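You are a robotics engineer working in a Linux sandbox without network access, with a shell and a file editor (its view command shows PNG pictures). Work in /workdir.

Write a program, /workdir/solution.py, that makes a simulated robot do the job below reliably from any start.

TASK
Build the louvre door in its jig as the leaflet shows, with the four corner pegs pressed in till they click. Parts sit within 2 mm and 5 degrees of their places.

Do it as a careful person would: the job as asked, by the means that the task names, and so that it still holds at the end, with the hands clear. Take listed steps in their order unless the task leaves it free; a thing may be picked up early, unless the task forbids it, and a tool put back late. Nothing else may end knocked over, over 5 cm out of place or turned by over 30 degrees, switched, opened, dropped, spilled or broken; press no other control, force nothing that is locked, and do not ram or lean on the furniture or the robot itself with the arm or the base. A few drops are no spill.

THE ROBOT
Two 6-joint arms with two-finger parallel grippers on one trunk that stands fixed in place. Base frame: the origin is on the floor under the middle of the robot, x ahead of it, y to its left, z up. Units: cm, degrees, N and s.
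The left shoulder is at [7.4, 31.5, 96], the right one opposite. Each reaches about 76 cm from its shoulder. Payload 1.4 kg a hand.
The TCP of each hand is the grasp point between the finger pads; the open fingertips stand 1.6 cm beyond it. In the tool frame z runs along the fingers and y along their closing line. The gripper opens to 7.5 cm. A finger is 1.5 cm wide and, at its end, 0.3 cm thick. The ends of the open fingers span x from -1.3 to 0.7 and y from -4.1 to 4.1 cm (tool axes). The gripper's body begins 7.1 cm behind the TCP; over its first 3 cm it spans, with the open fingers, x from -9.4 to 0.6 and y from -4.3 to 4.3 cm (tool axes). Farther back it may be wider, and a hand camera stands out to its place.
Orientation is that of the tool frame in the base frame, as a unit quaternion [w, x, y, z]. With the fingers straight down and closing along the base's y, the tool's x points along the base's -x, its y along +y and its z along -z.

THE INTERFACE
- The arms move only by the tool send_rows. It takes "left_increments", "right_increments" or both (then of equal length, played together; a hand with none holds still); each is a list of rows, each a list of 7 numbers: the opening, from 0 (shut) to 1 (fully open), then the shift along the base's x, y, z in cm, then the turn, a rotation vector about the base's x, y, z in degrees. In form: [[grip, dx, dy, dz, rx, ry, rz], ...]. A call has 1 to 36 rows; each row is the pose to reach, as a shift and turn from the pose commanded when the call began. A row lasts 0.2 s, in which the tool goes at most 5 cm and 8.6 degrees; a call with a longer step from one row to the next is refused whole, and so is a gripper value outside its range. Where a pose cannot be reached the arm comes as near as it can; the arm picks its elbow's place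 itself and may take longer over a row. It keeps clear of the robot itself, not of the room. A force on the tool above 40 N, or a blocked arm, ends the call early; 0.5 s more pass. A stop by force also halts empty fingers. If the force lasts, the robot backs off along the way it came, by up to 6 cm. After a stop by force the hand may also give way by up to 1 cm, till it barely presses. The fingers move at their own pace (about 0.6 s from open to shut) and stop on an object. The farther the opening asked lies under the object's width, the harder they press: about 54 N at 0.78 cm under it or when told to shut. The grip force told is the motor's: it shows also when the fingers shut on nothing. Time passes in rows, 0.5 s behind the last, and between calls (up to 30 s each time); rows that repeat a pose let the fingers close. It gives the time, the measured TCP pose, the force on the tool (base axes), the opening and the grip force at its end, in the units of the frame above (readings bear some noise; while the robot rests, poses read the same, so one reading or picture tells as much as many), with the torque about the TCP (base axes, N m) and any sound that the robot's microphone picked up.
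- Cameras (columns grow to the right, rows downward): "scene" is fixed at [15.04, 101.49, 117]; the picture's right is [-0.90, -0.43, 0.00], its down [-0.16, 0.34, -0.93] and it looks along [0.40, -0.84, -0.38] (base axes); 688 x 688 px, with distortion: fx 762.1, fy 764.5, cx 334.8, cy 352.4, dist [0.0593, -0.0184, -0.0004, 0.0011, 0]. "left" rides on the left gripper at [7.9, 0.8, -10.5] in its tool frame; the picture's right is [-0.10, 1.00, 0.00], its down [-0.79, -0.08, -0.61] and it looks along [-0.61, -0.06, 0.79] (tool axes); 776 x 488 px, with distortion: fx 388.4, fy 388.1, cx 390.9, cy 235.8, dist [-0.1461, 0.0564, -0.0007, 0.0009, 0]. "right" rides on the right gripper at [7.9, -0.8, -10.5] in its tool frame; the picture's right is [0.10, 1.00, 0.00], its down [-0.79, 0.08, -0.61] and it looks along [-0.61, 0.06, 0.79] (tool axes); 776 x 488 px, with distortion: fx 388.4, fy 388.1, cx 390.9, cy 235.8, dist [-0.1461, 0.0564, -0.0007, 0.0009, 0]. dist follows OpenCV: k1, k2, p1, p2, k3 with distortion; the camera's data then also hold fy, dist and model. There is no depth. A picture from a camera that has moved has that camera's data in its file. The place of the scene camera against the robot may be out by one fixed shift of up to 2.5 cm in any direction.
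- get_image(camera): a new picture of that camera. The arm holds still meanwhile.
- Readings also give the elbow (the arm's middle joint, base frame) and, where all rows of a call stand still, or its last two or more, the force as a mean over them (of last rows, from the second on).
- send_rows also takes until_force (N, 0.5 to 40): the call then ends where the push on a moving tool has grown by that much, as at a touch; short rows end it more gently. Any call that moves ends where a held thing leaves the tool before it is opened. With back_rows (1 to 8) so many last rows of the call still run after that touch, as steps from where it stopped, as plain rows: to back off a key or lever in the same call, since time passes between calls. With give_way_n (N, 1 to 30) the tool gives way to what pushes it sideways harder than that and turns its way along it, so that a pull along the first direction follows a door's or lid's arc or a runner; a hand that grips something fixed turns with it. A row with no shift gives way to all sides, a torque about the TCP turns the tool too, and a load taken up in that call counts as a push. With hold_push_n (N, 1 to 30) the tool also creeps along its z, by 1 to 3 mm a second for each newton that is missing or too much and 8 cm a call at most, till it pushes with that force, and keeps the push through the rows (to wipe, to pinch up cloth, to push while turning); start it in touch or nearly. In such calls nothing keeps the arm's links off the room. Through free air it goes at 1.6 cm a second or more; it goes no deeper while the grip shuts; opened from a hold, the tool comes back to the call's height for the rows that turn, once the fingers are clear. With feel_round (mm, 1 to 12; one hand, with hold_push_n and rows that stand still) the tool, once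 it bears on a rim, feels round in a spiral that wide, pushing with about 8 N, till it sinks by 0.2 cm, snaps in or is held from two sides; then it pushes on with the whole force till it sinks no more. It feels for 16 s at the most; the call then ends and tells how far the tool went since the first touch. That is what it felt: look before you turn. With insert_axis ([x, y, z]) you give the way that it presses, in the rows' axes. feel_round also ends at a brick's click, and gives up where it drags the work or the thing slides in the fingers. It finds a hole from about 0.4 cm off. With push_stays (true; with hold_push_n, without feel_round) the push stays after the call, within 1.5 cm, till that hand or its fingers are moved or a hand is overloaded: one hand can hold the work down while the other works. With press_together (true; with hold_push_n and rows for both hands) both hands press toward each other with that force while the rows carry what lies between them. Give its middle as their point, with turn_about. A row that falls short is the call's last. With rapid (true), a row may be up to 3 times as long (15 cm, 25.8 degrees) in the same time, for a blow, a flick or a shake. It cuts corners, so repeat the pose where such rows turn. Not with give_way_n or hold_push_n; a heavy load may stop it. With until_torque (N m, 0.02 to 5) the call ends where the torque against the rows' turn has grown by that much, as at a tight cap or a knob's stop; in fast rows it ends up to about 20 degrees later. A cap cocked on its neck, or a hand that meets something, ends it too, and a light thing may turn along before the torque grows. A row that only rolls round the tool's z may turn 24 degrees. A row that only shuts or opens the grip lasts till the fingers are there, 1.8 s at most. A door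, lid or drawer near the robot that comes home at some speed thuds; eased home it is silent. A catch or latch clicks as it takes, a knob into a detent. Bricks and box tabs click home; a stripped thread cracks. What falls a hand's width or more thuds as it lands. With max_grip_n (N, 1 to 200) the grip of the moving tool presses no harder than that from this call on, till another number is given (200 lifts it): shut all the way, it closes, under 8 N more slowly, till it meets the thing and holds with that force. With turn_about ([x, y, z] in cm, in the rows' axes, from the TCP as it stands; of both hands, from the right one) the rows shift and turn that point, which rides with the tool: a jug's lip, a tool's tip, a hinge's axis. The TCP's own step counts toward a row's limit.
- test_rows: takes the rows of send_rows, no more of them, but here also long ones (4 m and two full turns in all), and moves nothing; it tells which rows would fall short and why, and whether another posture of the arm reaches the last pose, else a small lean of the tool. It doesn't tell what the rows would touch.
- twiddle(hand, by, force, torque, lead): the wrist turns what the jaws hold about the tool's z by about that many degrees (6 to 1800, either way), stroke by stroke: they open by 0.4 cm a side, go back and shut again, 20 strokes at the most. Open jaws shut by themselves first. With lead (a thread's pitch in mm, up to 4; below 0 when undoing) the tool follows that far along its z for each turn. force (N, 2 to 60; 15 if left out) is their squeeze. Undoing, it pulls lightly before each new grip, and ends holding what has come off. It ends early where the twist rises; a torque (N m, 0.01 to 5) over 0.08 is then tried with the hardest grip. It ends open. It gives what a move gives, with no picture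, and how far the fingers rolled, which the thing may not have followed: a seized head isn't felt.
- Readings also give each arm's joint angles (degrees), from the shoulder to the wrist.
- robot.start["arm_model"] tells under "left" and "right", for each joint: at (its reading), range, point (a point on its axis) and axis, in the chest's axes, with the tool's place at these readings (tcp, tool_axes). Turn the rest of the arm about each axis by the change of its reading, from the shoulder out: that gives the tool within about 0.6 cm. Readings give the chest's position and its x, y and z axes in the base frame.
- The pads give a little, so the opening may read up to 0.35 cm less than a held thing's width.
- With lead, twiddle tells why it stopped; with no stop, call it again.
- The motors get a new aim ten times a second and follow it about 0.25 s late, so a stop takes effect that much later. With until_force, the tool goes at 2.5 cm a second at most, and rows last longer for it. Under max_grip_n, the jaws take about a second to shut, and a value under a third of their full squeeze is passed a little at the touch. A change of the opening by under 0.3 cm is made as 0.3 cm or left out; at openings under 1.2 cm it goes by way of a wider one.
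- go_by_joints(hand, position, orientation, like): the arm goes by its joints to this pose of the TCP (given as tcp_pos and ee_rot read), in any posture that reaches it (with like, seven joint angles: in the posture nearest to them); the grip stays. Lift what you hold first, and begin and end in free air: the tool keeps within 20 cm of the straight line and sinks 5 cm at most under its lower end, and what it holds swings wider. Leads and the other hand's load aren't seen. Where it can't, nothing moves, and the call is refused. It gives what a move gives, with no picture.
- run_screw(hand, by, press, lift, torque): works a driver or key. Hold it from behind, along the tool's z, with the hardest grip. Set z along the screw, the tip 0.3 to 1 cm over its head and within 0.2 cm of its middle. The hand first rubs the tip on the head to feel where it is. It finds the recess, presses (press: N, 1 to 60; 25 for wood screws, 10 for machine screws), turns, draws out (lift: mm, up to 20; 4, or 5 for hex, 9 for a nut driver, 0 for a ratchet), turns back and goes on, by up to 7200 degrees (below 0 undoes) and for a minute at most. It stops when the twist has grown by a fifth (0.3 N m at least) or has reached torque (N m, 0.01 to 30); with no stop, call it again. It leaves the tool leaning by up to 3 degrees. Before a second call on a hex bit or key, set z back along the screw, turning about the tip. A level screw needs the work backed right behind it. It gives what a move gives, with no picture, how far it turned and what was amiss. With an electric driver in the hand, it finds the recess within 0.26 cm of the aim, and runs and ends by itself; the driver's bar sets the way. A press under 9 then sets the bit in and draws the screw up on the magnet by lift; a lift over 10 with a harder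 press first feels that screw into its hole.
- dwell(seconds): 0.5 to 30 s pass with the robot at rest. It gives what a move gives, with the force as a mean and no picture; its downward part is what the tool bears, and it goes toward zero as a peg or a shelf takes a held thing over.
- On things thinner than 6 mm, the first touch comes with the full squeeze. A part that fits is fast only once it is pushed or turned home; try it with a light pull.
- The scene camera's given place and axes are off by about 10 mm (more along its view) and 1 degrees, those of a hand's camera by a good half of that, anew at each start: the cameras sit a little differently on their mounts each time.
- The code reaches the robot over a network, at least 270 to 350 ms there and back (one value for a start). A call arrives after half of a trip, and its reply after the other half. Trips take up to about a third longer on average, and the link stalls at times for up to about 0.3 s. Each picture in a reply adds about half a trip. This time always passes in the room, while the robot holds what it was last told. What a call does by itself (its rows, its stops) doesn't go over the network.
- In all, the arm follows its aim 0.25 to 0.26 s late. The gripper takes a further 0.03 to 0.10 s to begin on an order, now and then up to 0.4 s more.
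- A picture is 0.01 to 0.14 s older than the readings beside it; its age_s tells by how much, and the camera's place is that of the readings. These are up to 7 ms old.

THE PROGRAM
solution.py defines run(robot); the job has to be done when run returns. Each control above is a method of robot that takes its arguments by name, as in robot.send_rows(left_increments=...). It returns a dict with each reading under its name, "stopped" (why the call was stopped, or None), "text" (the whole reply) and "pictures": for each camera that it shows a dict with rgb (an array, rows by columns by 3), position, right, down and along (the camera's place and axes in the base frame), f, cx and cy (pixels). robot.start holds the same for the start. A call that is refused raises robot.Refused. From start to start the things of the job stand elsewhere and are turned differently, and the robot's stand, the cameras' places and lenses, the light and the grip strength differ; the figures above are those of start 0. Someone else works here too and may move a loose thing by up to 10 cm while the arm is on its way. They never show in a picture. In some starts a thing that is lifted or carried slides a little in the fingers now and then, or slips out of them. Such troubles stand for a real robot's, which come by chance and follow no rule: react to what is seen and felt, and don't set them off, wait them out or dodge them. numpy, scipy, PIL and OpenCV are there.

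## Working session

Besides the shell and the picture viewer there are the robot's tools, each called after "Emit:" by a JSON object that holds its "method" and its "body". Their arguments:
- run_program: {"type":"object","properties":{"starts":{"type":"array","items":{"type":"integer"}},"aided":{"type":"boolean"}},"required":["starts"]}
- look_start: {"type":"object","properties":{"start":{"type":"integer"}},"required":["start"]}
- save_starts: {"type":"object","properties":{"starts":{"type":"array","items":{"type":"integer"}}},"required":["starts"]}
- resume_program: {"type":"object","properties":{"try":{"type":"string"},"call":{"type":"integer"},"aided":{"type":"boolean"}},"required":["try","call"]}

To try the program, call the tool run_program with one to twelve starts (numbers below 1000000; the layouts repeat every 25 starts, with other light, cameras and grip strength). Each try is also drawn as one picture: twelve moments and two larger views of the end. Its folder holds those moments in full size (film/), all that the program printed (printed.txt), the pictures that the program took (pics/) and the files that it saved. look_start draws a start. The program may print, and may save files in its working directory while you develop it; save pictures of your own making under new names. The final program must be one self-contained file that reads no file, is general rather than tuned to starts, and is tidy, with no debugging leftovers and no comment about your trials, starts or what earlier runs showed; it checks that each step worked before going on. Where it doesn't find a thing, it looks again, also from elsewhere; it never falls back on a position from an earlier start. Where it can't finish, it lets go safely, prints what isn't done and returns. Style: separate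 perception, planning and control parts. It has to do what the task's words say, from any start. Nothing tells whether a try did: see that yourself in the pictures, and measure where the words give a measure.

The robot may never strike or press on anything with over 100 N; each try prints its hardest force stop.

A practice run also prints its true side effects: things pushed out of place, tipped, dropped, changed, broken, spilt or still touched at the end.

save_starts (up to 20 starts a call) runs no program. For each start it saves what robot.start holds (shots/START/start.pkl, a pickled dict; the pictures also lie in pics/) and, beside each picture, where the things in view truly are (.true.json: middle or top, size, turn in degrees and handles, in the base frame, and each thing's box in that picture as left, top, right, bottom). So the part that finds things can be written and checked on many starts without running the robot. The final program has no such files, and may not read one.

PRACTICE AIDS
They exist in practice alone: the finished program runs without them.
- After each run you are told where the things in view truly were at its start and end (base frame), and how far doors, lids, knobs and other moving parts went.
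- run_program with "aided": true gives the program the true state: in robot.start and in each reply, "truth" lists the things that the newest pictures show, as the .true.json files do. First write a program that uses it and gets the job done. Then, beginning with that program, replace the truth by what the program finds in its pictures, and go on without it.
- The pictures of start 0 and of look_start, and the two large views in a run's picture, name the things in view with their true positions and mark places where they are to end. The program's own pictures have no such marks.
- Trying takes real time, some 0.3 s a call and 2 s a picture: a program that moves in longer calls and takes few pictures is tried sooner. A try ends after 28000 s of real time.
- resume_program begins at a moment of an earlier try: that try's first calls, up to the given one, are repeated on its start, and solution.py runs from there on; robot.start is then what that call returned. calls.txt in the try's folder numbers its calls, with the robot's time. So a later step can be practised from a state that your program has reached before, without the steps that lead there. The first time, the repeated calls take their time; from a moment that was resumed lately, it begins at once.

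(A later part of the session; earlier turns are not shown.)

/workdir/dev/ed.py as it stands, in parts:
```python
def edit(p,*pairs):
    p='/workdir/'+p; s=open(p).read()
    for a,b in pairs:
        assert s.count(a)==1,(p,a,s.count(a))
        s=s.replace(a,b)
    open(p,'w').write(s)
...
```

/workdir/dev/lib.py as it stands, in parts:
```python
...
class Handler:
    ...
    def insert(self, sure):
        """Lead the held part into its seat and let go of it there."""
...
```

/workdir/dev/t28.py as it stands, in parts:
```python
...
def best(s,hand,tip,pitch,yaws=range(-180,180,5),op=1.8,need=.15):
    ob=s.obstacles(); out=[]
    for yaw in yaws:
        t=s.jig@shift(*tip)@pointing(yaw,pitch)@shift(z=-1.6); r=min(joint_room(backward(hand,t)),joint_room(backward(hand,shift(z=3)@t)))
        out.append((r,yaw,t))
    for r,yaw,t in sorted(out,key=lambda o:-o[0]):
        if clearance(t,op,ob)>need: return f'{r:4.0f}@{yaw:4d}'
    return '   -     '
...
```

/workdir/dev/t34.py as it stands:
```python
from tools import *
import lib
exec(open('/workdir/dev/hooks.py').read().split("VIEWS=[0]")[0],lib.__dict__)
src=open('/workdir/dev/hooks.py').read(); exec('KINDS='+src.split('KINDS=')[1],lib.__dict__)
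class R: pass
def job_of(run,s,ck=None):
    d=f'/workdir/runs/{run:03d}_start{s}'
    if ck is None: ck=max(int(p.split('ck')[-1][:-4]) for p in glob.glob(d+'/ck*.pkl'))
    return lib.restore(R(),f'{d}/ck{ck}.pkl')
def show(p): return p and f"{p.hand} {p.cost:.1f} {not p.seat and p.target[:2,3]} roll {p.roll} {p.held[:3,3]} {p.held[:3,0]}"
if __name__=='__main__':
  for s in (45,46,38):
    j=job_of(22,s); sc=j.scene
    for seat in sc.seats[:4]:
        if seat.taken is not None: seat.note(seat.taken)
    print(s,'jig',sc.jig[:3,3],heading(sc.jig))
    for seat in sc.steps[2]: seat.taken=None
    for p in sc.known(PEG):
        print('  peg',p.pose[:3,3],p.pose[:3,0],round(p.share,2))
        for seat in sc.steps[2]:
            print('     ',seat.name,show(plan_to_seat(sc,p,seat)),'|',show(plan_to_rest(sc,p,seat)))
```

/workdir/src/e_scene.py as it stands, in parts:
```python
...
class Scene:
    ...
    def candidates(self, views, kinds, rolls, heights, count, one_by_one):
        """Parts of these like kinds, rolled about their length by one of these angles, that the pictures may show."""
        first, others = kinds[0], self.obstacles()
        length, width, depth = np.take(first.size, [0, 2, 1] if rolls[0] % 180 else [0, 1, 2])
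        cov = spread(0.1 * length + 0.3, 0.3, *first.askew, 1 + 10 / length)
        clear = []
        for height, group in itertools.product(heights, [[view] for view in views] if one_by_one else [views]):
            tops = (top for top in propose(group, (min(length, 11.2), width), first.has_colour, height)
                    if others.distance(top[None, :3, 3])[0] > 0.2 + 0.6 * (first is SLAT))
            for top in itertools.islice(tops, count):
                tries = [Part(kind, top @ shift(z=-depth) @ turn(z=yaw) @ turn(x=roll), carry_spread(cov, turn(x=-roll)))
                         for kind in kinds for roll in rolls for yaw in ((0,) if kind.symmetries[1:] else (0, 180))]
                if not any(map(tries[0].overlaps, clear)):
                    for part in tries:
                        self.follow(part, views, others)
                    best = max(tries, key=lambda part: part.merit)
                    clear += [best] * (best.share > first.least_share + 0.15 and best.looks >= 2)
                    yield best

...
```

```bash
cd /workdir && cat src/f_planning.py src/h_control.py
```

```text
# ======================================================================================
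# Planning: clearances, routes, viewpoints
# ======================================================================================

FINGERTIPS = shift(z=FINGER_TIP)
UNDER_CHEST = CHEST + CHEST.moved(shift(z=-4.5))


def pointing(yaw=0.0, pitch=0.0, roll=0.0):
    """Fingers down with the camera on the -x side; a positive pitch lowers the camera's side."""
    return turn(z=yaw) @ turn(x=roll) @ turn(y=180 - pitch)


@functools.cache
def gripper_cloud(opening):
    """Balls that cover the gripper, its camera and the wrist: x, y, z and radius, in the tool frame."""
    balls = []
    along, rear, thick = np.array(FINGER_SECTIONS)[::-1].T
    for z in (1.6, 1.1, 0.6, 0.0, -0.6, -1.2, -2, -3, -4, -5, -6.1):
        back, out = np.interp(z, along, rear), np.interp(z, along, thick)
        balls += [(x, side * (opening / 2 + y), z, 0.05 * (FINGER_TIP - z))
                  for x in np.linspace(back, FINGER_FRONT, 4) for y in (0, out) for side in BOTH]
    balls += [(x, y, z, 0.7) for x in (0.4, -3, -6, -9.2) for y in (-4.2, 0, 4.2) for z in (-7.2, -10)]
    balls += [(-4.4, 0, -13, 3.6), (-4.4, 0, -17, 5.5), (1, 0, -12, 1.0), (4.5, 0, -11.5, 1.2), (8.3, 0, -11, 2.1)]
    return np.array(balls)


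def clearance(tool, opening, obstacles, load=None):
    """The least gap between the obstacles and the gripper, or the points that it carries."""
    balls = gripper_cloud(round(opening, 1))
    if load is not None:
        balls = np.vstack([balls, np.c_[load, np.zeros(len(load))]])
    return (obstacles.near(tool[:3, 3], 26).distance(apply(tool, balls[:, :3])) - balls[:, 3]).min()


def working_gap(scene, hand, tool, opening, obstacles):
    """The clearance at a pose that is come to from above; the robot keeps off its chest by what its motors read."""
    gap = clearance(tool, opening, obstacles)
    if gap > 0 and clearance(tool, opening, UNDER_CHEST) < 4:
        return min(gap, clearance(scene.calibration.as_read(hand, tool), opening, UNDER_CHEST) - 0.8)
    return gap


def joint_path(hand, stations, step=3.5, swing=6.0):
    """Tool poses, one to a row, that pass through these joint angles."""
    path = []
    for start, end in zip(stations, stations[1:]):
        probes = [forward(hand, joints) for joints in np.linspace(start, end, 7)]
        moves = np.array([to_twist(inverse(a) @ b) for a, b in zip(probes, probes[1:])])
        rows = 6 * max(np.linalg.norm(moves[:, :3], axis=1).max() / step,
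                       np.linalg.norm(moves[:, 3:], axis=1).max() / swing)
        path += [forward(hand, joints) for joints in np.linspace(start, end, int(rows) + 2)[1:]]
    return path


def routes(hand, start, end):
    """Ways from one pose to another, from the shortest to the widest."""
    def raised(tool, height, inward):
        joints = backward(hand, shift(z=height) @ tool)
        joints += np.array([0, -1, 1, 0, 0, 0]) * (inward + max(0, 28 - joints[2]) / 2)
        return np.clip(joints, JOINT_LOW + 2, JOINT_HIGH - 2)

    first, last = backward(hand, start), backward(hand, end)
    yield joint_path(hand, [first, last])
    for height, inward in ((2, 0), (4, 0), (7, 0), (5, 6), (10, 0), (10, 10), (14, 20)):
        yield joint_path(hand, [first, raised(start, height, inward), raised(end, height, inward), last])


def viewpoints(target, distance, yaw, pitch=0.0, roll=0.0):
    """Tool poses whose camera sees the target above the fingertips, from the wanted one outward."""
    options = sorted(itertools.product(range(0, -181, -15), BOTH, range(-30, 51, 5), (1, 0.85, 0.7, 1.2)),
                     key=lambda o: (o[0] / 35) ** 2 + ((o[2] - pitch) / 15) ** 2 + ((o[3] - 1) / 0.2) ** 2)
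    for aside, side, dip, share in options:
        eye_line = shift(*(share * distance * rot(y=-22) @ (0, 0, -1) - (7.9, 0, -10.5)))
        yield pose(target) @ pointing(yaw + side * aside, dip, roll) @ eye_line


# ======================================================================================
# Planning: how to take a part so that it can be put where it is wanted
# ======================================================================================

@dataclasses.dataclass
class Plan:
    cost: float
    hand: str
    part: Part
    held: np.ndarray        # the part's pose in the tool frame
    width: float
    opening: float
    roll: float             # of the fingers against the part, as they meet it
    target: np.ndarray = None  # the part's pose in the jig's frame
    seat: Seat = None       # none if the part is only to be laid down

    @property
    def points(self):
        return apply(self.held, np.vstack([self.part.kind.corners, self.part.kind.shape.points[::3]]))


def rest_frames(part):
    """Frames in the part whose z points up and whose y crosses it, each with the half width and the half height."""
    length, width, depth = part.kind.size
    if part.kind is not PEG:
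        quarter = max(range(4), key=lambda k: (part.pose @ turn(x=90 * k))[2, 2] + 0.3 * (k == 0))
        return [(part.pose @ turn(x=90 * quarter) @ end, *((depth, width) if quarter % 2 else (width, depth)))
                for end in END_FOR_END]
    if abs(part.pose[2, 0]) > 0.7:
        return [(pose(part.pose[:3, 3], rot(z=yaw)), width, length) for yaw in range(0, 360, 15)]
    lying = part.pose @ turn(x=np.degrees(np.arctan2(-part.pose[2, 1], part.pose[2, 2])))
    return [(lying @ turn(z=yaw), length if yaw % 180 else width, depth) for yaw in range(0, 360, 90)]


def grip_choices(kind, width, height, for_seat):
    """The pitches, the slants (roll and yaw) and the shifts along the part with which it may be met.

    A slat or a peg may be met at a slant; it turns square to the fingers as they shut.
    A lying peg is stood up by taking it with the hand leaning one way, and leaning the hand the other way.
    """
    pitches, square = range(-40, 41, 5), [(0, 0)]
    if kind is not PEG:
        rolls = (0, 10, -10, 20, -20, 27, -27, 33, -33) if width < 0.4 else (0,)
        return pitches, [(roll, 0) for roll in rolls], (0, -1.5, -3, -4.5, 1.2)
    if height > 1:
        return pitches, square, (0,)
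    if for_seat:
        return (37, 41, 45) if width < 1 else (), square, (0.45,)
    if width > 1:
        return range(-30, 31, 5), square, (0, 0.35, -0.35)
    return pitches, list(itertools.product((0, 12, -12, 24, -24), (0, 25, -25))), (0, 0.8, -0.8)


def grips(part, for_seat):
    """Ways to take the part from above.

    Each entry is one pose of the part in the shut fingers, with its width and the ways to come by it: cost, tool pose, roll.
    """
    kind = part.kind
    for frame, width, height in rest_frames(part):
        pitches, slants, changes = grip_choices(kind, width, height, for_seat)
        lowest = max(height - kind.grip_depth, 0.03 - height)
        pivot = frame @ shift(z=0 if kind is PEG else (lowest + height) / 2)
        swings = np.array([pivot @ turn(z=yaw) @ turn(x=roll) @ inverse(pivot) for roll, yaw in slants])
        tips = np.array([(x, y * (width + 0.7), FINGER_TIP, 1) for x in (FINGER_FRONT, FINGER_REAR) for y in BOTH])
        for pitch, change in itertools.product(pitches, changes):
            corner = max(FINGER_FRONT * np.sin(np.radians(pitch)), FINGER_REAR * np.sin(np.radians(pitch)))
            square = frame @ shift(-kind.grip_offset - change, 0, lowest + corner) @ pointing(0, pitch) @ inverse(FINGERTIPS)
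            tools = swings @ square
            tools[:, 2, 3] += np.maximum(0, frame[2, 3] - height + 0.03 - (tools[:, 2] @ tips.T).min(1))
            cost = ((pitch + 5) / 20) ** 2 + (change / min(1.5, kind.size[0] / 2.5)) ** 2 + (kind is PEG and width > 1)
            if kind is PEG and for_seat and height < 1:
                cost = (45 - pitch) / 8
            yield inverse(square) @ part.pose, 2 * width, cost + np.abs(slants) @ (1 / 4, 1 / 6), tools, np.array(slants)[:, 0]


def reach_costs(calibration, hand, tools):
    """The cost of working near the joints' limits at these poses and just above them."""
    room = np.minimum(calibration.room(hand, tools), calibration.room(hand, shift(z=3) @ tools))
    stretch = np.linalg.norm(tools[..., :3, 3] - arm_base(hand), axis=-1) / 300
    return np.where((room > 3) & (tools[..., 2, 2] < -0.5), (np.maximum(14 - room, 0) / 5) ** 2 + stretch, np.inf)


def gap_cost(gap):
    return np.inf if gap < 0.02 else 8 * max(0, 0.45 - gap)


def picks(scene, part, hand, for_seat, obstacles):
    """For each pose of the part in the shut fingers, the best way to come by it; the plans have no target yet."""
    for hold, width, costs, tools, rolls in grips(part, for_seat):
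        costs, best = costs + reach_costs(scene.calibration, hand, tools), None
        for k in np.argsort(costs):
            if costs[k] >= (best.cost if best else np.inf):
                break
            gaps = [(working_gap(scene, hand, tools[k], width + 2 * margin, obstacles), margin) for margin in (0.7, 0.5, 0.3)]
            gap, margin = max(gaps, key=lambda entry: min(entry[0] + 0.1, entry[1]))
            if (cost := costs[k] + gap_cost(gap)) < (best.cost if best else np.inf):
                best = Plan(cost, hand, part, inverse(tools[k]) @ part.pose, width, width + 2 * margin, rolls[k])
        if best:
            yield best, hold


def best_plan(scene, part, targets, extras=0, seat=None, without=()):
    """The best way to move a part to one of these poses in the jig's frame with one grip, or None."""
    obstacles, best = scene.obstacles(part, *without), None
    for hand in HANDS:
        options = list(picks(scene, part, hand, seat is not None, obstacles))
        if not options:
            continue
        places = np.array(targets)[None] @ inverse(np.array([hold for _, hold in options]))[:, None]
        total = reach_costs(scene.calibration, hand, scene.jig @ places) / (2 if seat else 1)
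        total += np.array([plan.cost for plan, _ in options])[:, None] + extras
        for k, t in np.transpose(np.unravel_index(np.argsort(total, None)[:3000], total.shape)):
            least, plan = best.cost if best else np.inf, options[k][0]
            if total[k, t] >= least:
                break
            gap = working_gap(scene, hand, scene.jig @ places[k, t], plan.width + 0.6, obstacles)
            cost = total[k, t] + gap_cost(gap + 0.8 * (part.kind is SLAT))
            if seat and cost < least:
                cost += reach_costs(scene.calibration, hand, scene.jig @ seat.stations(places[k, t])[:2]).max()
            if cost < least:
                best = dataclasses.replace(plan, cost=cost, target=targets[t], seat=seat)
    return best


def plan_to_seat(scene, part, seat, without=()):
    """The camera comes very low when a lying peg is taken for its seat; only over the jig is that known to be safe."""
    risk = 12 * (part.kind is PEG and np.abs(inverse(scene.jig) @ part.pose)[:2, 3].max() > 14)
    return best_plan(scene, part, [seat.pose @ symmetry for symmetry in seat.kind.symmetries], risk, seat, without)


def resting_places(kind):
    """Where a part can be laid down on the jig's panel for a new grip."""
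    if kind is PEG:
        return [shift(x, y, PANEL + PegShape.RADIUS) @ turn(z=yaw)
                for x in (-6, -2, 2, 6) for y in (-3.5, 0, 3.5) for yaw in range(0, 180, 30)]
    if kind in (RAIL, LEFT_STILE, RIGHT_STILE):
        return [shift(x, y, PANEL + kind.size[2]) @ end
                for x in (0, 1.5, -1.5) for y in (0, 3.5, -3.5) for end in END_FOR_END[:3 - len(kind.symmetries)]]
    return []


def ways_on(scene, seat):
    """The poses in which a part for this seat can be laid down, and the cost of the way on from each of them."""
    kind, others = seat.kind, scene.known(seat.kind)
    obstacles, ways = scene.obstacles(*others), []
    for place in resting_places(kind):
        resting = Part(kind, scene.jig @ place, None)
        if obstacles.distance(apply(shift(z=0.5) @ resting.pose, kind.corners)).min() > 0.35 \
                and (plan := plan_to_seat(scene, resting, seat, others)):
            ways += [(place @ same, plan.cost + 1.2) for same in kind.symmetries]
    return zip(*ways) if ways else ((), ())


def plan_next(scene, seat):
    """The cheapest move that brings one of the known parts to this seat, or on its way there."""
    parts = scene.known(seat.kind)
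    for pushed_aside in ((), parts) if seat.kind is PEG else ((),):
        plans = [plan for part in parts if (plan := plan_to_seat(scene, part, seat, pushed_aside))]
        if parts and min((plan.cost for plan in plans), default=np.inf) > (6 if seat.kind is PEG else 2):
            targets, onward = ways_on(scene, seat)
            plans += [plan for part in parts if targets and (plan := best_plan(scene, part, targets, onward, None, pushed_aside))]
        if plans:
            return min(plans, key=lambda plan: plan.cost)
    return None


def centred(kind, held):
    """A part's pose in the tool frame once the fingers have shut on it."""
    across = max(held[:3, :3].T, key=lambda axis: abs(axis[1]))
    if kind is PEG and abs(held[1, 0]) < 0.7:
        across = np.cross(held[:3, 0], np.cross((0, 1, 0), held[:3, 0]))
    swing = Rotation.align_vectors([(0, 1, 0)], [across * np.sign(across[1])])[0].as_matrix()
    square = shift(z=1) @ pose(matrix=swing) @ shift(z=-1) @ held
    return shift(y=-square[1, 3]) @ square


# ======================================================================================
# Planning: pressing, and shifting the jig
# ======================================================================================

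def press_poses(scene, point):
    """Hands and tool poses in the jig's frame, best first, whose shut fingertips bear on this point of it."""
    options = list(itertools.product(range(0, 360, 15), range(0, 46, 5)))
    tools = np.array([shift(*point) @ pointing(yaw, pitch) @ inverse(FINGERTIPS) for yaw, pitch in options])
    costs = [((np.array(options)[:, 1] - 5) / 12) ** 2 + reach_costs(scene.calibration, hand, scene.jig @ tools)
             + reach_costs(scene.calibration, hand, shift(z=-4) @ scene.jig @ tools) for hand in HANDS]
    obstacles = scene.obstacles()
    for h, k in np.transpose(np.unravel_index(np.argsort(costs, None), np.shape(costs))):
        if costs[h][k] < np.inf and working_gap(scene, HANDS[h], shift(z=2) @ scene.jig @ tools[k], 0, obstacles) > 1.2:
            yield HANDS[h], tools[k]


def jig_handles(scene):
    """Where the jig can be held: frames in it whose y crosses the handle at the fingertips, and the handle's width."""
    stiles, rails, _, _, strips = scene.steps
    handles = [(shift(15.19 * end, 9.3 * side, 0.2) @ turn(z=90), 1.19) for end in BOTH for side in BOTH]
    handles += [(seat.taken @ shift(x, 0, 0.2), 3.6) for seat in stiles if seat.taken is not None for x in (-7, 0)]
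    handles += [(seat.taken @ shift(z=z), 3.6) for seat in rails if seat.taken is not None for z in (-0.3, 0.5)]
    return [(frame @ end, width) for frame, width in handles for end in END_FOR_END]


def working_place(scene, first_jig, seat):
    """The nearest place for the jig from which the arms reach all of it, and it can't tip over the bench's edge."""
    x, y = scene.jig[:2, 3]
    nearest = 36.7
    if seat.kind in (SLAT, STRIP) or seat.kind is PEG and (scene.jig @ seat.pose)[0, 3] < x:
        nearest = max([nearest, first_jig[0, 3] - 9] + [tray.pose[0, 3] - 9 for tray in scene.known(TRAY)])
    farthest = min(39.8 + abs(y) / 3, 42.6) if seat.kind not in (SLAT, STRIP) else 44
    square = 180 * round(heading(scene.jig) / 180)
    return shift(max(min(x, farthest), nearest), y, JIG_FLOOR) @ turn(z=square + np.clip(heading(scene.jig) - square, -4, 4))


def jig_miss(place, goal):
    corners = [(16 * end, 13 * side, 0) for end in BOTH for side in BOTH]
    return np.linalg.norm(apply(place, corners) - apply(goal, corners), axis=1).max()


def plan_haul(scene, goal, hands):
    """The stroke that brings the jig nearest to the goal: hand, tool pose in the jig's frame, opening, last tool pose."""
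    obstacles, strokes = scene.obstacles(), []
    for (frame, width), pitch, share in itertools.product(jig_handles(scene), (0, -15, 15, 30), (1, 0.55)):
        tool = frame @ shift(z=0.012 * abs(pitch)) @ pointing(0, pitch) @ inverse(FINGERTIPS)
        start, end = scene.jig @ tool, between(scene.jig, goal, share) @ tool
        lever, way = np.cross((0, 0, 1), (start - scene.jig)[:3, 3]), (end - start)[:3, 3]
        slide = np.linalg.solve(np.eye(3) + np.outer(lever, lever) / 15 ** 2, way)
        yaw = np.degrees(lever @ slide / 15 ** 2)
        miss = jig_miss(shift(*slide) @ scene.jig @ turn(z=yaw), goal)
        strokes += [(miss + abs(pitch) / 40 - frame[2, 3] * (frame[2, 3] < 1.5) / 5
                     + reach_costs(scene.calibration, hand, np.array([start, end])).sum() / 3, hand, tool, width, end)
                    for hand in hands]
    for cost, hand, tool, width, end in sorted(strokes, key=lambda stroke: stroke[0]):
        for margin in (0.6, 0.25):
            if cost < np.inf and working_gap(scene, hand, scene.jig @ tool, width + 2 * margin, obstacles) > 0.05 \
                    and working_gap(scene, hand, end, width + 2 * margin, scene.fixtures) > 0.5:
                return hand, tool, width + 2 * margin, end
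    raise Trouble("the jig cannot be held anywhere")


# ======================================================================================
# Control: one arm with its gripper and camera
# ======================================================================================

FULL_OPENING, NARROW = 7.5, 1.3
JOINT_LAG = np.array([0.1, 0.33, 0.15, 0.2, 0.2, 0.1])


class Arm:
    """Moves are given as true poses of the tool; the calibration turns them into what the motors read."""

    def __init__(self, robot, hand, calibration):
        self.robot, self.hand, self.calibration = robot, hand, calibration
        self.note(robot.start)
        self.aim, self.lead, self.opening = self.reading, np.zeros(6), self.width
        self.given_mount = inverse(self.reading) @ picture_pose(robot.start["pictures"][hand])
        self.mount = self.given_mount

    def note(self, reply):
        w, x, y, z = reply[f"{self.hand}_ee_rot"]
        self.reading = pose(reply[f"{self.hand}_tcp_pos"], Rotation.from_quat([x, y, z, w]).as_matrix())
        self.width, self.force, self.reply = reply[f"{self.hand}_gripper_width"], reply[f"{self.hand}_contact_force"], reply

    @property
    def tool(self):
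        return self.calibration.truly(self.hand, self.reading)

    def as_read(self, tool):
        return self.calibration.as_read(self.hand, tool)

    def reaches(self, tool, room=2.0):
        return joint_room(backward(self.hand, self.as_read(tool))) > room

    def rows(self, readings):
        """Rows for as many of these poses as one call takes; each joint is led by what friction holds it back."""
        def led(reading):
            joints = backward(self.hand, reading)
            return forward(self.hand, joints + self.lead) @ inverse(forward(self.hand, joints)) @ reading

        start, rows = led(self.aim), []
        for reading in readings[:36]:
            if np.linalg.norm(rotvec(reading[:3, :3] @ start[:3, :3].T)) > 125:
                break
            change = backward(self.hand, reading) - backward(self.hand, self.aim)
            self.aim, self.lead = reading, np.clip(self.lead + 2 * change, -JOINT_LAG, JOINT_LAG)
            at = led(reading)
            rows.append(np.r_[self.opening / FULL_OPENING, at[:3, 3] - start[:3, 3], rotvec(at[:3, :3] @ start[:3, :3].T)])
        return np.round(rows, 4).tolist()

    def play(self, readings, **options):
        """Send these poses as rows; tells whether they all ran."""
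        while readings:
            rows = self.rows(readings)
            reply = self.robot.send_rows(**{f"{self.hand}_increments": rows}, **options)
            self.note(reply)
            if reply["stopped"] or any("out of reach" in key for key in reply):
                self.aim, self.lead = self.reading, np.zeros(6)
                return False
            readings = readings[len(rows):]
        return True

    def trace(self, tools, step=2.0, **options):
        """Go through these poses in straight lines."""
        return self.play(self.bridge(map(self.as_read, tools), step), **options)

    def move(self, tool, step=2.0, **options):
        return self.trace([tool], step, **options)

    def miss(self, tool, points):
        return np.linalg.norm(apply(self.tool, points) - apply(tool, points), axis=1).max()

    def settle(self, tool, points=((0, 0, FINGER_TIP),), tolerance=0.12, tries=4):
        """In free air: correct the aim until these points of the tool are where they should be."""
        for _ in range(tries):
            if self.miss(tool, points) < tolerance:
                break
            self.aim = between(self.aim, self.reading, 0.65)
            self.move(tool)

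    def push(self, tool, force):
        """Aim so far beyond this pose that the fingertips, held there, push with this force."""
        reading = self.as_read(tool)
        joints = backward(self.hand, reading)
        aim = forward(self.hand, joints + give(self.hand, joints, force)) @ inverse(forward(self.hand, joints)) @ reading
        return self.play(self.bridge([aim], 0.6))

    def haul(self, end):
        """Drag what the fingers hold to this pose, with as much force as that takes."""
        start = wanted = self.tool
        way, force = (end - start)[:3, 3], np.zeros(3)
        length = np.linalg.norm(way)
        for _ in range(int(length) + 14):
            gone = (self.tool - start)[:3, 3] @ way / length
            force += 1.8 * (wanted - self.tool)[:3, 3]
            LOG("   haul", round(gone, 1), force, (wanted - self.tool)[:3, 3], self.force)  # dev
            wanted = between(start, end, min(1, (gone + 1.2) / length))
            if gone > length - 0.25 or np.linalg.norm(force) > 30 or not self.push(wanted, force):
                break
        self.move(self.tool, step=1.0)

    def press(self, tool):
        """Bear down from this pose ever harder, following what gives way; tells whether it clicked."""
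        wanted, force = tool, 0.0
        for _ in range(24):
            force = max(0.0, force + 6 * min(0.55, self.tool[2, 3] - wanted[2, 3]))
            wanted = shift(z=self.tool[2, 3] - 0.55 - tool[2, 3]) @ tool
            moved = self.push(wanted, -force * UP)
            LOG("   press", round(force, 1), apply(self.tool, (0, 0, 1.6)) - apply(tool, (0, 0, 1.6)), self.force)  # dev
            if "snap" in self.reply.get("heard", ""):
                return True
            if not moved or force > 42 or self.force[2] > 32 or np.linalg.norm((self.tool - tool)[:2] @ FINGERTIPS[:, 3]) > 0.8:
                break
        return False

    def grip(self, opening, **options):
        self.opening = opening
        self.play([self.aim], **options)

    def travel(self, tool, obstacles, load, opening):
        """Go to a pose by the shortest way that is free, carrying these points or else with this opening."""
        widest = max(self.width, opening)

        def gap(reading):
            return clearance(self.calibration.truly(self.hand, reading), widest, obstacles, load)

        end = self.as_read(tool)
        needed, tried = min(1.2, gap(self.aim) - 0.1, gap(end) - 0.1), []
        for path in routes(self.hand, self.aim, end):
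            tried.append((min(map(gap, path)), path))
            if tried[-1][0] > needed:
                break
        least, path = max(tried, key=lambda entry: entry[0])
        if least < min(needed, 0):
            raise Trouble("no free way for the arm")
        self.opening = opening if load is None else self.opening
        if not self.play(self.bridge(path + [end])):
            if load is not None or "left the tool" not in str(self.reply["stopped"]):
                raise Trouble("the arm was stopped on its way")
            self.travel(tool, obstacles, load, opening)

    def bridge(self, path, step=4.3):
        """The same path with rows put in where a step is too long."""
        rows = [self.aim]
        for reading in path:
            move = to_twist(inverse(rows[-1]) @ reading)
            count = int(max(np.linalg.norm(move[:3]) / step, np.linalg.norm(move[3:]) / min(6.8, 3 * step))) + 1
            rows += [between(rows[-1], reading, row / count) for row in range(1, count + 1)]
        return rows[1:]

    def look(self):
        picture = self.robot.get_image(camera=self.hand)["pictures"][self.hand]
        self.reading = picture_pose(picture) @ inverse(self.given_mount)
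        return View(picture, self.tool, self.mount, self.width, self.hand, self.reading)

    def find_camera(self, pictures):
        """Find where the camera truly sits from the fingers in these pictures, each given with its opening."""
        prior = carry_spread(spread(0.3, 0.3, 0.8, 0.35, 0.35, 0.35), self.given_mount)
        place, cov = np.eye(4), prior
        for picture, opening in pictures:
            fit = locate(View(picture, np.eye(4), self.given_mount), finger_shape(self.hand, opening), place, cov, searches=4)
            if fit.share > 0.6:
                place, cov = fit.pose, fit.cov
        self.mount = inverse(place) @ self.given_mount
        return cov is not prior
```

```bash
cd /workdir && cat src/i_scout.py src/j_handler.py src/k_job.py; cat dev/hooks.py dev/x8.py dev/x12.py dev/res.sh dev/build.sh dev/lg.sh
```

```text
# ======================================================================================
# Control: both arms, and looking round with them
# ======================================================================================

class Rig:
    """The two arms over the bench; only one of them works at a time."""

    def __init__(self, robot):
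        self.scene = Scene(Calibration())
        self.arms = {hand: Arm(robot, hand, self.scene.calibration) for hand in HANDS}
        self.busy = set(HANDS)

    def carried(self, hand):
        load = self.scene.load
        return load.points if load and load.hand == hand else None

    def go(self, hand, tool, opening=NARROW):
        """Bring a hand to this pose, with the other one out of the way."""
        self.park(OTHER[hand])
        self.busy.add(hand)
        self.arms[hand].travel(tool, self.scene.obstacles(), self.carried(hand), opening)
        return self.arms[hand]

    def park(self, hand):
        if hand in self.busy:
            tool = shift(26, 48 * SIDE[hand], 96) @ pointing(20 * SIDE[hand], 10)
            self.arms[hand].travel(tool, self.scene.obstacles(), self.carried(hand), NARROW)
            self.busy.remove(hand)

    def look_at(self, hand, target, distance, yaw, pitch=0.0, roll=0.0):
        obstacles = self.scene.obstacles()
        for tool in viewpoints(target, distance, yaw, pitch, roll):
            if tool[2, 3] > 81 and joint_room(backward(hand, tool)) > 0 and self.arms[hand].reaches(tool) \
                    and clearance(tool, NARROW, obstacles, self.carried(hand)) > 2.5:
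                return self.go(hand, tool).look()
        raise Trouble("no place to look from")


# How each kind of part is laid out for the job: the kinds that look alike, their rolls, the heights of their tops.
LAID_OUT = {
    "right": [((RAIL, LEFT_STILE, RIGHT_STILE), (0,), (77.7, 76.8)), ((TRAY,), (0,), (75.9,))],
    "left": [((STRIP,), (0, 180, 40, -40), (76.9, 76, 75)), ((SLAT,), (0,), (77.7,))],
}
# Where to look for them: the place from the jig, the distance, yaw and pitch.
STATIONS = {
    "right": ((-15, -22, 34, 0), (0, -22, 34, 0), (14, -22, 34, 0, 10), (14, -45, 34, 0, 10),
              (0, -45, 34, 0), (-15, -45, 34, 0), (0, -36, 32, 80), (0, -22, 28, 80, 10)),
    "left": ((-10, 32, 34, 0), (6, 32, 34, 0), (0, 44, 32, -80), (0, 25, 30, -80)),
}


PEG_STATIONS = ((-15, -27, 26, 0), (-4, -27, 26, 0), (7, -27, 26, 0), (17, -27, 26, 0, 10), (17, -48, 26, 0, 10),
                (7, -48, 26, 0), (-4, -48, 26, 0), (-15, -48, 26, 0), (-14, -40, 26, 80), (-14, -24, 26, 80))


class Scout:
    """Finds things by looking round with the hands' cameras."""

    def __init__(self, rig):
        self.rig, self.scene = rig, rig.scene
        self.first_jig = None

    def calibrate(self):
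        """Find the cameras on the hands, the jig, and the errors of both arms."""
        for hand, arm in self.rig.arms.items():
            wide = (arm.robot.start["pictures"][hand], arm.width)
            self.rig.park(hand)
            arm.find_camera([wide, (arm.look().picture, arm.width)])
        self.find_jig()
        self.scene.keep_off_leaflet()
        for hand in ("right", "left"):
            side = SIDE[hand]
            for x, y, distance, yaw, pitch, roll in ((-4, 0, 30, -25, 10, 0), (-5, 4, 27, -90, 10, -20), (4, 4, 25, -85, 20, 30),
                                                     (-3, 0, 26, 10, 30, 0), (-8, 6, 24, 40, -5, 0)):
                target = self.scene.jig[:3, 3] + (x, y * side, 0)
                view = self.rig.look_at(hand, target, distance, yaw * side, pitch, roll * side)
                jig = self.scene.sight_jig(view)
                if jig is None:
                    self.find_jig(hand)
                else:
                    self.scene.weigh_corners(view, jig)
        if self.scene.red_at_foot < 0:
            self.scene.calibration.state[-1] += 180
        self.first_jig = self.scene.jig

    def find_jig(self, hand=None):
        """Look for the jig from high up: with this hand where it last was, then all over the bench's middle."""
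        places = [(hand, *self.scene.jig[:2, 3] - (3, 0))] if hand else []
        for by, x, y in places + [("right", 44, 2), ("left", 40, 10), ("right", 32, -10), ("left", 52, 20), ("right", 52, -15)]:
            view = self.rig.look_at(by, (x, y, JIG_FLOOR), 36, -25 * SIDE[by], 5)
            if self.scene.find_jig(view, [self.scene.jig] if hand else []) is not None:
                return
        raise Trouble("the jig was not found")

    def pictures(self, hand, stations):
        views = []
        for x, y, *how in stations:
            with contextlib.suppress(Trouble):
                views.append(self.rig.look_at(hand, (max(x, 26 if abs(how[1]) < 45 else 20), y, 76), *how))
        return views

    def survey(self, hand):
        """Note the parts that lie on this hand's side of the jig."""
        x0, y0 = self.first_jig[:2, 3]
        views = self.pictures(hand, [(x0 + x, y0 + y, *how) for x, y, *how in STATIONS[hand]])
        for kinds, rolls, heights in LAID_OUT[hand]:
            self.scene.discover(views, kinds, rolls, heights)

    def survey_pegs(self):
        """Pegs are small and have the bench's colour: look from low down, and closely at whatever may be one."""
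        x0, y0 = self.first_jig[:2, 3]
        views = self.pictures("right", [(x0 + x, y0 + y, *how) for x, y, *how in PEG_STATIONS])
        checked, missing = [], self.scene.missing(PEG)
        for guess in self.scene.likely(views, (PEG,), (0,), (75.4,), True):
            if guess.looks and guess.merit > -8 and len(checked) < missing + 3 and not any(map(guess.overlaps, checked)):
                part = Part(PEG, guess.pose, spread(0.3, 0.3, 0.4, 0.01, 9, 6))
                close = self.pictures("right", [(*guess.pose[:2, 3], 19, yaw, -5) for yaw in (-15, 60)])
                self.scene.follow(part, close, self.scene.obstacles())
                LOG("   peg?", guess.pose[:3, 3], round(guess.share, 2), guess.looks, round(guess.merit), "->", part.pose[:3, 3], round(part.share, 2), part.looks, [v.number for v in close])  # dev
                checked.append(part)
        for part in sorted(checked, key=lambda part: -part.merit)[:missing]:
            if part.share > PEG.least_share:
                self.scene.add(part)

    def search(self, kind, near):
        """Look for a part of this kind round the place where it last was; it may lie in any way, on anything."""
        x, y = near[:2]
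        hand = HANDS[int(y < 0)]
        for stations in (((0, 0, 30, 0), (0, 0, 28, -70 * SIDE[hand], 10), (0, 0, 24, -30 * SIDE[hand], 15)),
                         ((-9, 9, 30, 0), (9, 9, 30, 0), (9, -9, 30, 0), (-9, -9, 30, 0), (0, 0, 36, 20 * SIDE[hand]))):
            views = self.pictures(hand, [(x + dx, y + dy, *how) for dx, dy, *how in stations])
            if self.scene.discover_stray(views, kind):
                return


# ======================================================================================
# Control: taking, laying down, inserting and pressing parts, and shifting the jig
# ======================================================================================

HOVER = 4.5


class Lost(Trouble):
    """A part is not where it should be."""

    def __init__(self, kind, near):
        super().__init__(f"a {kind.name} was lost")
        self.kind, self.near = kind, near


class Handler:
    def __init__(self, rig, scout):
        self.rig, self.scout, self.scene = rig, scout, rig.scene

    def pick(self, plan):
        """Take the part and lift it; from then on plan.held is its pose in the tool frame."""
        scene, part, kind = self.scene, plan.part, plan.part.kind
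        arm = self.rig.go(plan.hand, shift(z=HOVER) @ part.pose @ inverse(plan.held), plan.opening)
        view = arm.look()
        fit = scene.follow(part, [view], scene.obstacles(part))
        scene.parts.remove(part)
        LOG(f"    part v{view.number}", fit and (fit.count, round(fit.share, 2), to_twist(inverse(part.pose) @ fit.pose)))  # dev
        if fit is None or fit.share < kind.least_share:
            raise Lost(kind, part.pose[:3, 3])
        part.pose, tool = fit.pose, fit.pose @ inverse(plan.held)
        above = shift(z=kind.grip_depth + 0.5) @ tool
        arm.move(above)
        arm.settle(above, tolerance=0.18)
        if kind is PEG:
            arm.move(shift(z=-0.45) @ tool, step=0.5)
        else:
            arm.move(tool, step=0.8)
            arm.settle(tool, tolerance=0.2, tries=2)
        LOG("    at grip", to_twist(inverse(tool) @ arm.tool))  # dev
        plan.held = centred(kind, inverse(arm.tool) @ fit.pose)
        if plan.roll and kind is SLAT:
            arm.grip(0, max_grip_n=4)
            LOG(f"    light width {arm.width:.2f}")  # dev
            arm.move(shift(z=1.6) @ tool, step=0.4)
        arm.grip(0, max_grip_n=200)
        if abs(arm.width - plan.width + 0.12) > 0.3:
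            LOG(f"    width {arm.width:.2f}")  # dev
            arm.grip(max(plan.opening, arm.width + 0.6))
            arm.move(shift(z=HOVER) @ tool)
            raise Lost(kind, part.pose[:3, 3])
        scene.load = plan
        arm.move(shift(z=HOVER) @ tool, step=1.2)
        self.look_at_load(fresh=True)

    def check_load(self):
        load = self.scene.load
        arm = self.rig.arms[load.hand]
        if arm.width < load.width - 0.4:
            self.scene.load = None
            raise Lost(load.part.kind, (arm.tool @ load.held)[:3, 3])

    def look_at_load(self, fresh=False):
        self.check_load()
        view = self.rig.arms[self.scene.load.hand].look()
        self.scene.sight_load(view, fresh)
        return view

    def sight_target(self, sure):
        """Look at the held part and at the door; gives the picture and the jig's pose as it shows it."""
        view = self.look_at_load()
        jig = self.scene.sight_jig(view, 0.5 if sure else 0.7)
        if jig is None:
            self.scout.find_jig(view.hand)
            raise Trouble("the jig had to be found anew")
        return view, jig

    def release(self, away):
        """Ease off, open and draw back this way."""
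        load, self.scene.load = self.scene.load, None
        arm = self.rig.arms[load.hand]
        tool = arm.tool
        arm.move(tool)
        arm.grip(load.width + (0.6 if load.part.kind is SLAT else 1.2))
        arm.move(shift(*away * HOVER) @ tool, step=1.0)
        return arm.look()

    def lay_down(self, place):
        """Put the held part down with this pose, and see how it has come to lie."""
        load, kind = self.scene.load, self.scene.load.part.kind
        arm = self.rig.go(load.hand, shift(z=HOVER) @ place @ inverse(load.held))
        self.look_at_load()
        arm.move(shift(z=-0.35) @ place @ inverse(load.held), step=0.7)
        self.check_load()
        view = self.release(UP)
        part = Part(kind, place, carry_spread(spread(0.4, 0.8, 0.04, 0.5, 0.5, 1 + 10 / kind.size[0]), pose(matrix=place[:3, :3].T @ level(place)[:3, :3])))
        fit = self.scene.follow(part, [view], self.scene.obstacles())
        LOG(f"    laid v{view.number}", fit and (fit.count, round(fit.share, 2), to_twist(inverse(place) @ fit.pose)))  # dev
        if fit is None:
            raise Lost(kind, place[:3, 3])
        self.scene.add(part)

    def relay(self, sure):
        """Lay the held part on the jig's panel."""
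        load = self.scene.load
        self.rig.go(load.hand, shift(z=HOVER) @ self.scene.jig @ load.target @ inverse(load.held))
        self.lay_down(self.sight_target(sure)[1] @ load.target)

    def insert(self, sure):
        """Lead the held part into its seat and let go of it there."""
        scene, load = self.scene, self.scene.load
        seat, kind = load.seat, load.part.kind

        def home():
            return seat.turned_like(seat.pose, load.target)

        def stations(jig):
            return jig @ seat.stations(home() @ inverse(load.held))

        def off():  # dev
            t, p = jig @ home(), arm.tool @ load.held  # dev
            s = (jig @ seat.pose)[:3, :3]  # dev
            return np.r_[s.T @ (p[:3, 3] - t[:3, 3]), s.T @ rotvec(p[:3, :3] @ t[:3, :3].T)]  # dev

        arm = self.rig.go(load.hand, shift(z=1.0) @ stations(scene.jig)[0])
        for attempt in range(3):
            view, jig = self.sight_target(sure)
            scene.sight_guides(view, jig, seat)
            above, *onward = stations(jig)
            arm.move(above, step=0.8)
            arm.settle(above, apply(load.held, kind.corners), tolerance=0.15)
            LOG("   above  ", off())  # dev
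            for tool in onward:
                if not arm.move(tool, step=0.4):
                    break
                LOG("   station", off())  # dev
            self.check_load()
            if seat.height_of(inverse(jig) @ arm.tool @ load.held) < 0.42:
                seat.note(seat.pose)
                return self.release(jig[:3, :3] @ seat.way_out)
            arm.look()  # dev
            arm.move(shift(*jig[:3, :3] @ seat.way_out * 1.5) @ arm.tool, step=0.8)
            arm.move(shift(z=1.0) @ above, step=0.8)
        raise Trouble(f"the {seat.name} does not go in")

    def press(self, point):
        """Press on a point of the door with the shut fingertips; gives a picture from there and whether it clicked."""
        scene = self.scene
        hand, tool = next(press_poses(scene, point), (None, None))
        if hand is None:
            raise Trouble("the place to press on is out of reach")
        arm = self.rig.go(hand, shift(z=3) @ scene.jig @ tool, opening=0)
        jig = scene.sight_jig(arm.look())
        if jig is None:
            self.scout.find_jig(hand)
            raise Trouble("the jig had to be found anew")
        tool = jig @ tool
        arm.move(shift(z=0.7) @ tool)
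        arm.settle(shift(z=0.7) @ tool)
        clicked = arm.press(tool)
        arm.move(arm.tool, step=1.0)
        arm.move(shift(z=3) @ tool, step=1.0)
        return arm.look(), clicked

    def shift_jig(self, goal, tolerance=1.0):
        """Slide the jig on its mat, stroke by stroke."""
        scene = self.scene
        for _ in range(7):
            LOG("   jig", scene.jig[:2, 3], round(heading(scene.jig), 1), "miss", round(jig_miss(scene.jig, goal), 1))  # dev
            if jig_miss(scene.jig, goal) < tolerance:
                return
            hand, tool, opening, end = plan_haul(scene, goal, [hand for hand in HANDS if self.rig.carried(hand) is None])
            arm = self.rig.go(hand, shift(z=HOVER) @ scene.jig @ tool, opening)
            jig = scene.sight_jig(arm.look())
            if jig is not None:
                arm.move(shift(z=2) @ jig @ tool)
                arm.settle(shift(z=2) @ jig @ tool)
                arm.move(jig @ tool, step=0.8)
                arm.settle(jig @ tool, tolerance=0.2, tries=2)
                arm.grip(0, max_grip_n=200)
                held = inverse(arm.tool) @ jig
                arm.haul(end @ inverse(jig @ tool) @ arm.tool)
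                scene.calibration.forget_jig(arm.tool @ held)
                arm.grip(opening)
                arm.move(shift(z=HOVER) @ arm.tool, step=1.0)
            self.scout.find_jig(hand)


# ======================================================================================
# The job
# ======================================================================================

class Job:
    def __init__(self, robot):
        self.rig = Rig(robot)
        self.scene, self.scout = self.rig.scene, Scout(self.rig)
        self.handler = Handler(self.rig, self.scout)

    def keep_jig_in_reach(self, seat):
        goal = working_place(self.scene, self.scout.first_jig, seat)
        if jig_miss(self.scene.jig, goal) > 1.6:
            self.handler.shift_jig(goal)

    def fetch(self, seat):
        """Take up a part for this seat."""
        if seat.kind is PEG and not self.scene.known(PEG):
            self.scout.survey_pegs()
        elif not self.scene.known(seat.kind):
            self.scout.survey("left" if seat.kind in (SLAT, STRIP) else "right")
        plan = plan_next(self.scene, seat)
        if plan is None:
            raise Trouble(f"there is no {seat.kind.name} in reach")
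        LOG("==", seat.name, plan.hand, "cost", round(plan.cost, 1), "to seat" if plan.seat else "to rest", plan.part.pose[:3, 3], "roll", plan.roll, "held", plan.held[:3, 3], plan.held[:3, 0])  # dev
        self.handler.pick(plan)

    def inspect(self, seat, view):
        """See how the part in this seat sits; one that has gone astray counts as loose again."""
        scene, kind = self.scene, seat.kind
        for again in (False, True):
            if again:
                view = self.rig.look_at(view.hand, (scene.jig @ seat.pose)[:3, 3], 20 if kind is PEG else 26, -40 * SIDE[view.hand], 15)
            fit = scene.sight_in_seat(view, seat)
            LOG(f"  RESULT {seat.name} v{view.number}", fit and (fit.count, round(fit.share, 2), to_twist(inverse(seat.turned_like(seat.nominal, fit.pose)) @ fit.pose), round(seat.height_of(fit.pose), 2)))  # dev
            if fit is not None and seat.height_of(fit.pose) < (0.45 if kind is SLAT and not again else 0.25):
                seat.note(fit.pose)
                return
        seat.taken = None
        if fit is None:
            raise Lost(kind, (scene.jig @ seat.pose)[:3, 3])
        scene.add(Part(kind, scene.jig @ fit.pose, fit.cov))
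        raise Trouble(f"the {seat.name} does not sit right")

    def advance(self, seat, sure):
        """Do the next thing that this seat needs."""
        self.keep_jig_in_reach(seat)
        if seat.taken is None:
            if self.scene.load is None:
                self.fetch(seat)
            if self.scene.load.seat is None:
                return self.handler.relay(sure)
            self.inspect(seat, self.handler.insert(sure))
            seat.done = seat.kind is not PEG
        else:
            view, clicked = self.handler.press(seat.taken[:3, 3] + (0, 0, PegShape.HALF))
            self.inspect(seat, view)
            seat.done = clicked or seat.taken[2, 3] < 2.1

    def fill(self, seat):
        """Work on this seat till its part is home; what goes wrong is cleared up and tried anew."""
        troubles = 0
        for _ in range(14):
            try:
                try:
                    self.advance(seat, sure=troubles > 0)
                except Trouble:
                    if self.scene.load:
                        self.handler.check_load()
                    raise
            except Lost as lost:
                LOG("LOST", lost, lost.near)  # dev
                self.scout.search(lost.kind, lost.near)
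            except Trouble as trouble:
                LOG("TROUBLE", trouble)  # dev
                troubles += 1
                if troubles > 4:
                    raise
            if seat.done:
                return
        raise Trouble(f"the {seat.name} is not in")

    def build(self):
        if self.scout.first_jig is None:  # dev
            self.scout.calibrate()
            for hand in ("right", "left"):
                self.scout.survey(hand)
        for seat in self.scene.seats:
            if seat.done: continue  # dev
            checkpoint(self)  # dev
            self.fill(seat)

    def finish(self):
        for hand in HANDS:
            self.rig.park(hand)


# ---- development hooks
import pickle, time
np.set_printoptions(precision=2, suppress=True, linewidth=200)
class Counter:
    def __init__(s, robot): s._r=robot; s.n=0; s.t=0
    def __getattr__(s, k):
        f=getattr(s._r,k)
        if k in('start','Refused'): return f
        def g(**kw):
            s.n+=1; r=f(**kw); s.t=r.get('time',s.t)
            if r.get('stopped'): LOG('   STOP',s.n,r['stopped'][:150])
            for key in r:
                if 'heard' in key or 'reach' in key: LOG('   NOTE',s.n,key,r[key])
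            return r
        return g
VIEWS=[0]
_look=Arm.look
def look(self):
    v=_look(self); v.number=VIEWS[0]; VIEWS[0]+=1
    d={k:x for k,x in v.picture.items() if k!='rgb'}
    d['png']=cv2.imencode('.png',v.rgb)[1]
    pickle.dump(dict(pic=d,tool=v.tool,mount=v.mount,opening=self.width,hand=v.hand,reading=v.reading,call=self.robot.n,cal=(self.calibration.state.copy(),self.calibration.cov.copy())),open(f'v{v.number:03d}.pkl','wb'))
    return v
Arm.look=look
LOGF=open('log.txt','w'); ROBOT=[None]
def LOG(*a): print(f'[{ROBOT[0].n}]',*a,file=LOGF,flush=True)
_ci=Counter.__init__
def ci(s,robot): _ci(s,robot); ROBOT[0]=s
Counter.__init__=ci
KINDS={k.name:k for k in (LEFT_STILE,RIGHT_STILE,RAIL,PEG,SLAT,STRIP,TRAY)}
class _P(pickle.Pickler):
    def persistent_id(s,o):
        if isinstance(o,Kind): return ('kind',o.name)
        if isinstance(o,Counter): return ('robot',)
        if isinstance(o,type) and o.__name__ in globals() and globals()[o.__name__] is o and o.__module__==Job.__module__: return ('cls',o.__name__)
        if isinstance(o,dict) and 'pictures' in o and 'text' in o: return ('reply',)
        if isinstance(o,list) and any(o is v for v in LEAD_IN.values()): return ('lead',[k for k,v in LEAD_IN.items() if v is o][0])
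    def reducer_override(s,o):
        if type(o).__module__==Job.__module__ and not isinstance(o,type) and hasattr(o,'__dict__') and not callable(o): return (object.__new__,(type(o),),o.__dict__)
        return NotImplemented
def checkpoint(job):
    _P(open(f'ck{ROBOT[0].n}.pkl','wb')).dump(job); LOG('CHECKPOINT')
def restore(robot,path):
    class U(pickle.Unpickler):
        def persistent_load(s,i): return {'kind':lambda:KINDS[i[1]],'robot':lambda:robot,'cls':lambda:globals()[i[1]],'reply':lambda:None,'lead':lambda:LEAD_IN[i[1]]}[i[0]]()
    job=U(open(path,'rb')).load(); robot.n=int(path.split('ck')[-1][:-4]); return job
def refresh(job):
    for new,old in zip(itertools.chain(*leaflet_steps()),job.scene.seats):
        old.lead_in=new.lead_in; old.nominal=new.nominal
def run(robot):
    robot=Counter(robot); job=Job(robot)
    try: job.build()
    except Trouble as t: LOG('FAILED',t); print('FAILED',t)
    checkpoint(job); job.finish()
def run(robot):
    robot=Counter(robot); job=Job(robot)
    try:
        job.scout.calibrate(); LOG('jig',job.scene.jig[:3,3],heading(job.scene.jig),job.scene.red_at_foot); checkpoint(job)
        job.scout.survey('right'); job.scout.survey('left'); checkpoint(job); job.scout.survey_pegs()
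    except Trouble as t: LOG('FAILED',t); print('FAILED',t)
    checkpoint(job)
    print('missing',[(k.name,job.scene.missing(k)) for k in KINDS.values() if job.scene.missing(k)])
#!/bin/bash
# res.sh RUN START CALL [python code run on job before going on]
cd /workdir
cat > /tmp/x.py <<EOT
def run(robot):
    robot=Counter(robot); job=restore(robot,'/workdir/runs/$(printf %03d $1)_start$2/ck$3.pkl'); refresh(job); scene=job.scene
    $4
    try: job.build()
    except Trouble as t: LOG('FAILED',t); print('FAILED',t)
    checkpoint(job); job.finish()
EOT
dev/build.sh dev/hooks.py /tmp/x.py
#!/bin/bash
# usage: build.sh [extra files appended]
cd /workdir; (cat src/[a-z]_*.py; echo 'def LOG(*a): pass') > dev/lib.py; cat dev/lib.py "$@" > solution.py
#!/bin/bash
# brief log: lg.sh RUN START [from call] [to call] [extra pattern to hide]
awk -v a=${3:-0} -v b=${4:-99999} '{n=substr($1,2)+0; if(n>=a&&n<=b) print}' /workdir/runs/$(printf %03d $1)_start$2/log.txt | grep -v "${5:-station\|above\|at grip\|door v\|CHECK\|held v\|found slat\|found cover\|found rail\|stile \[}" | sed 's/np.float64//g; s/array//g; s/  */ /g' | cut -c1-170
```

```bash
cd /workdir && cat dev/ed.py | head -30; python3 - <<'E'
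import sys; sys.path.insert(0,'dev')
from ed import *
edit('src/e_scene.py',("""                    clear += [best] * (best.share > first.least_share + 0.15 and best.looks >= 2)
""","""                    if best.share > first.least_share + 0.15 and best.looks >= 2:
                        clear.append(best)
"""))
E
dev/build.sh; cat dev/rep.py; (time python3 dev/rep.py s 26:52 26:54 2>&1 | cut -c1-200 | tail -60)
```

```text
def edit(p,*pairs):
    p='/workdir/'+p; s=open(p).read()
    for a,b in pairs:
        assert s.count(a)==1,(p,a,s.count(a))
        s=s.replace(a,b)
    open(p,'w').write(s)
def block(p,start,end,new):
    """replace from the start marker up to (not including) the end marker"""
    p='/workdir/'+p; s=open(p).read(); assert s.count(start)==1,(start,s.count(start)); i=s.index(start); j=s.index(end,i+1) if end else len(s)
    open(p,'w').write(s[:i]+new+s[j:])
from t34 import *
def cks(run): return sorted(int(p.split('ck')[-1][:-4]) for p in glob.glob(rundir(run)+'/ck*.pkl'))
def calls(run): return [pickle.load(open(p,'rb'))['call'] for p in sorted(glob.glob(rundir(run)+'/v*.pkl'))]
def lv(run,k,cal):
    v=load_view(run,k); v.tool=cal.truly(v.hand,v.reading); return v
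def calibrate(run,verbose=False):
    C=calls(run); ck=cks(run)[0]; cal=Calibration(); sc=Scene(cal); found=False; out=[]
    lib.LOG=lambda *a:out.append(a)
    for k in range(2,len(C)):
        if C[k]>ck: break
        v=lv(run,k,cal)
        if not found: found=sc.find_jig(v) is not None
        elif (J:=sc.sight_jig(v)) is None: sc.find_jig(v,[sc.jig])
        else: sc.weigh_corners(v,J)
    print(run,'jig',sc.jig[:2,3],round(heading(sc.jig),1),' '.join((a[0].split('s=')[1]+f'/{np.linalg.norm(a[1][3:]):.1f}') if 'door' in a[0] else 'F'+str(max(x[1] for x in a[1])) for a in out))
    return sc
def survey(run,sc):
    C=calls(run); ck=cks(run)
    if len(ck)<2: return
    lib.LOG=lambda *a:None; sc.keep_off_leaflet()
    V=[lv(run,k,sc.calibration) for k in range(len(C)) if ck[0]<C[k]<=ck[1]]
    for h in ('right','left'):
        for kinds,rolls,heights in LAID_OUT[h]: sc.discover([v for v in V if v.hand==h],kinds,rolls,heights)
    tr=truth(run[1]%25); Jt=[t for t in tr if 'jig' in t['name']][0]; Jt=shift(*Jt['centre'][:2],76.6)@turn(z=(Jt['yaw']+180)%180-90); M=Jt@inverse(sc.jig)
    row=[]
    for kind in (LEFT_STILE,RIGHT_STILE,RAIL,STRIP,SLAT,TRAY):
        key={'left stile':'left slotted','right stile':'right slotted','rail':'rail','cover strip':'strip','slat':'slat','tray':'XX'}[kind.name]
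        T=np.array([t['centre'] for t in tr if key in t['name']]).reshape(-1,3); ps=sc.known(kind)
        d=[np.linalg.norm(T-(M@p.pose)[:3,3],axis=1).min(initial=9) for p in ps]
        row.append(f"{kind.name[:7]} {len(ps)}/{kind.count} s>{min([p.share for p in ps],default=0):.2f} off {np.sort(d)[::-1][:2].round(1) if kind is not TRAY else ''}")
    print('      ',' | '.join(row))
if __name__=='__main__':
    for a in sys.argv[2:]:
        run=tuple(map(int,a.split(':'))); t=time.time(); sc=calibrate(run)
        if 's' in sys.argv[1]: survey(run,sc)
(26, 52) jig [46.52 15.52] 2.2 F0.73 0.78/0.5 0.74/0.4 0.82/0.3 0.81/0.4 0.88/0.2 0.85/5.7 0.77/0.3 0.79/0.5 0.78/0.3 0.83/0.7
       left st 1/1 s>0.92 off [0.3] | right s 1/1 s>0.94 off [0.3] | rail 2/2 s>0.94 off [0.4 0.3] | cover s 2/2 s>0.71 off [1.1 1. ] | slat 10/10 s>0.60 off [9.  3.8] | tray 1/1 s>0.98 off 
(26, 54) jig [47.9   2.89] -1.4 F0.76 0.77/0.2 0.73/1.0 0.77/0.4 0.79/0.1 0.80/0.3 0.75/0.1 0.87/0.2 0.78/3.5 0.79/0.8 0.83/0.3 0.79/0.2 0.89/0.2
       left st 1/1 s>0.89 off [0.3] | right s 1/1 s>0.90 off [0.3] | rail 2/2 s>0.92 off [0.3 0.3] | cover s 2/2 s>0.76 off [0.7 0.7] | slat 10/10 s>0.67 off [3.  0.5] | tray 1/1 s>0.97 off 
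real	0m54.370s
user	0m53.949s
sys	0m0.295s
```

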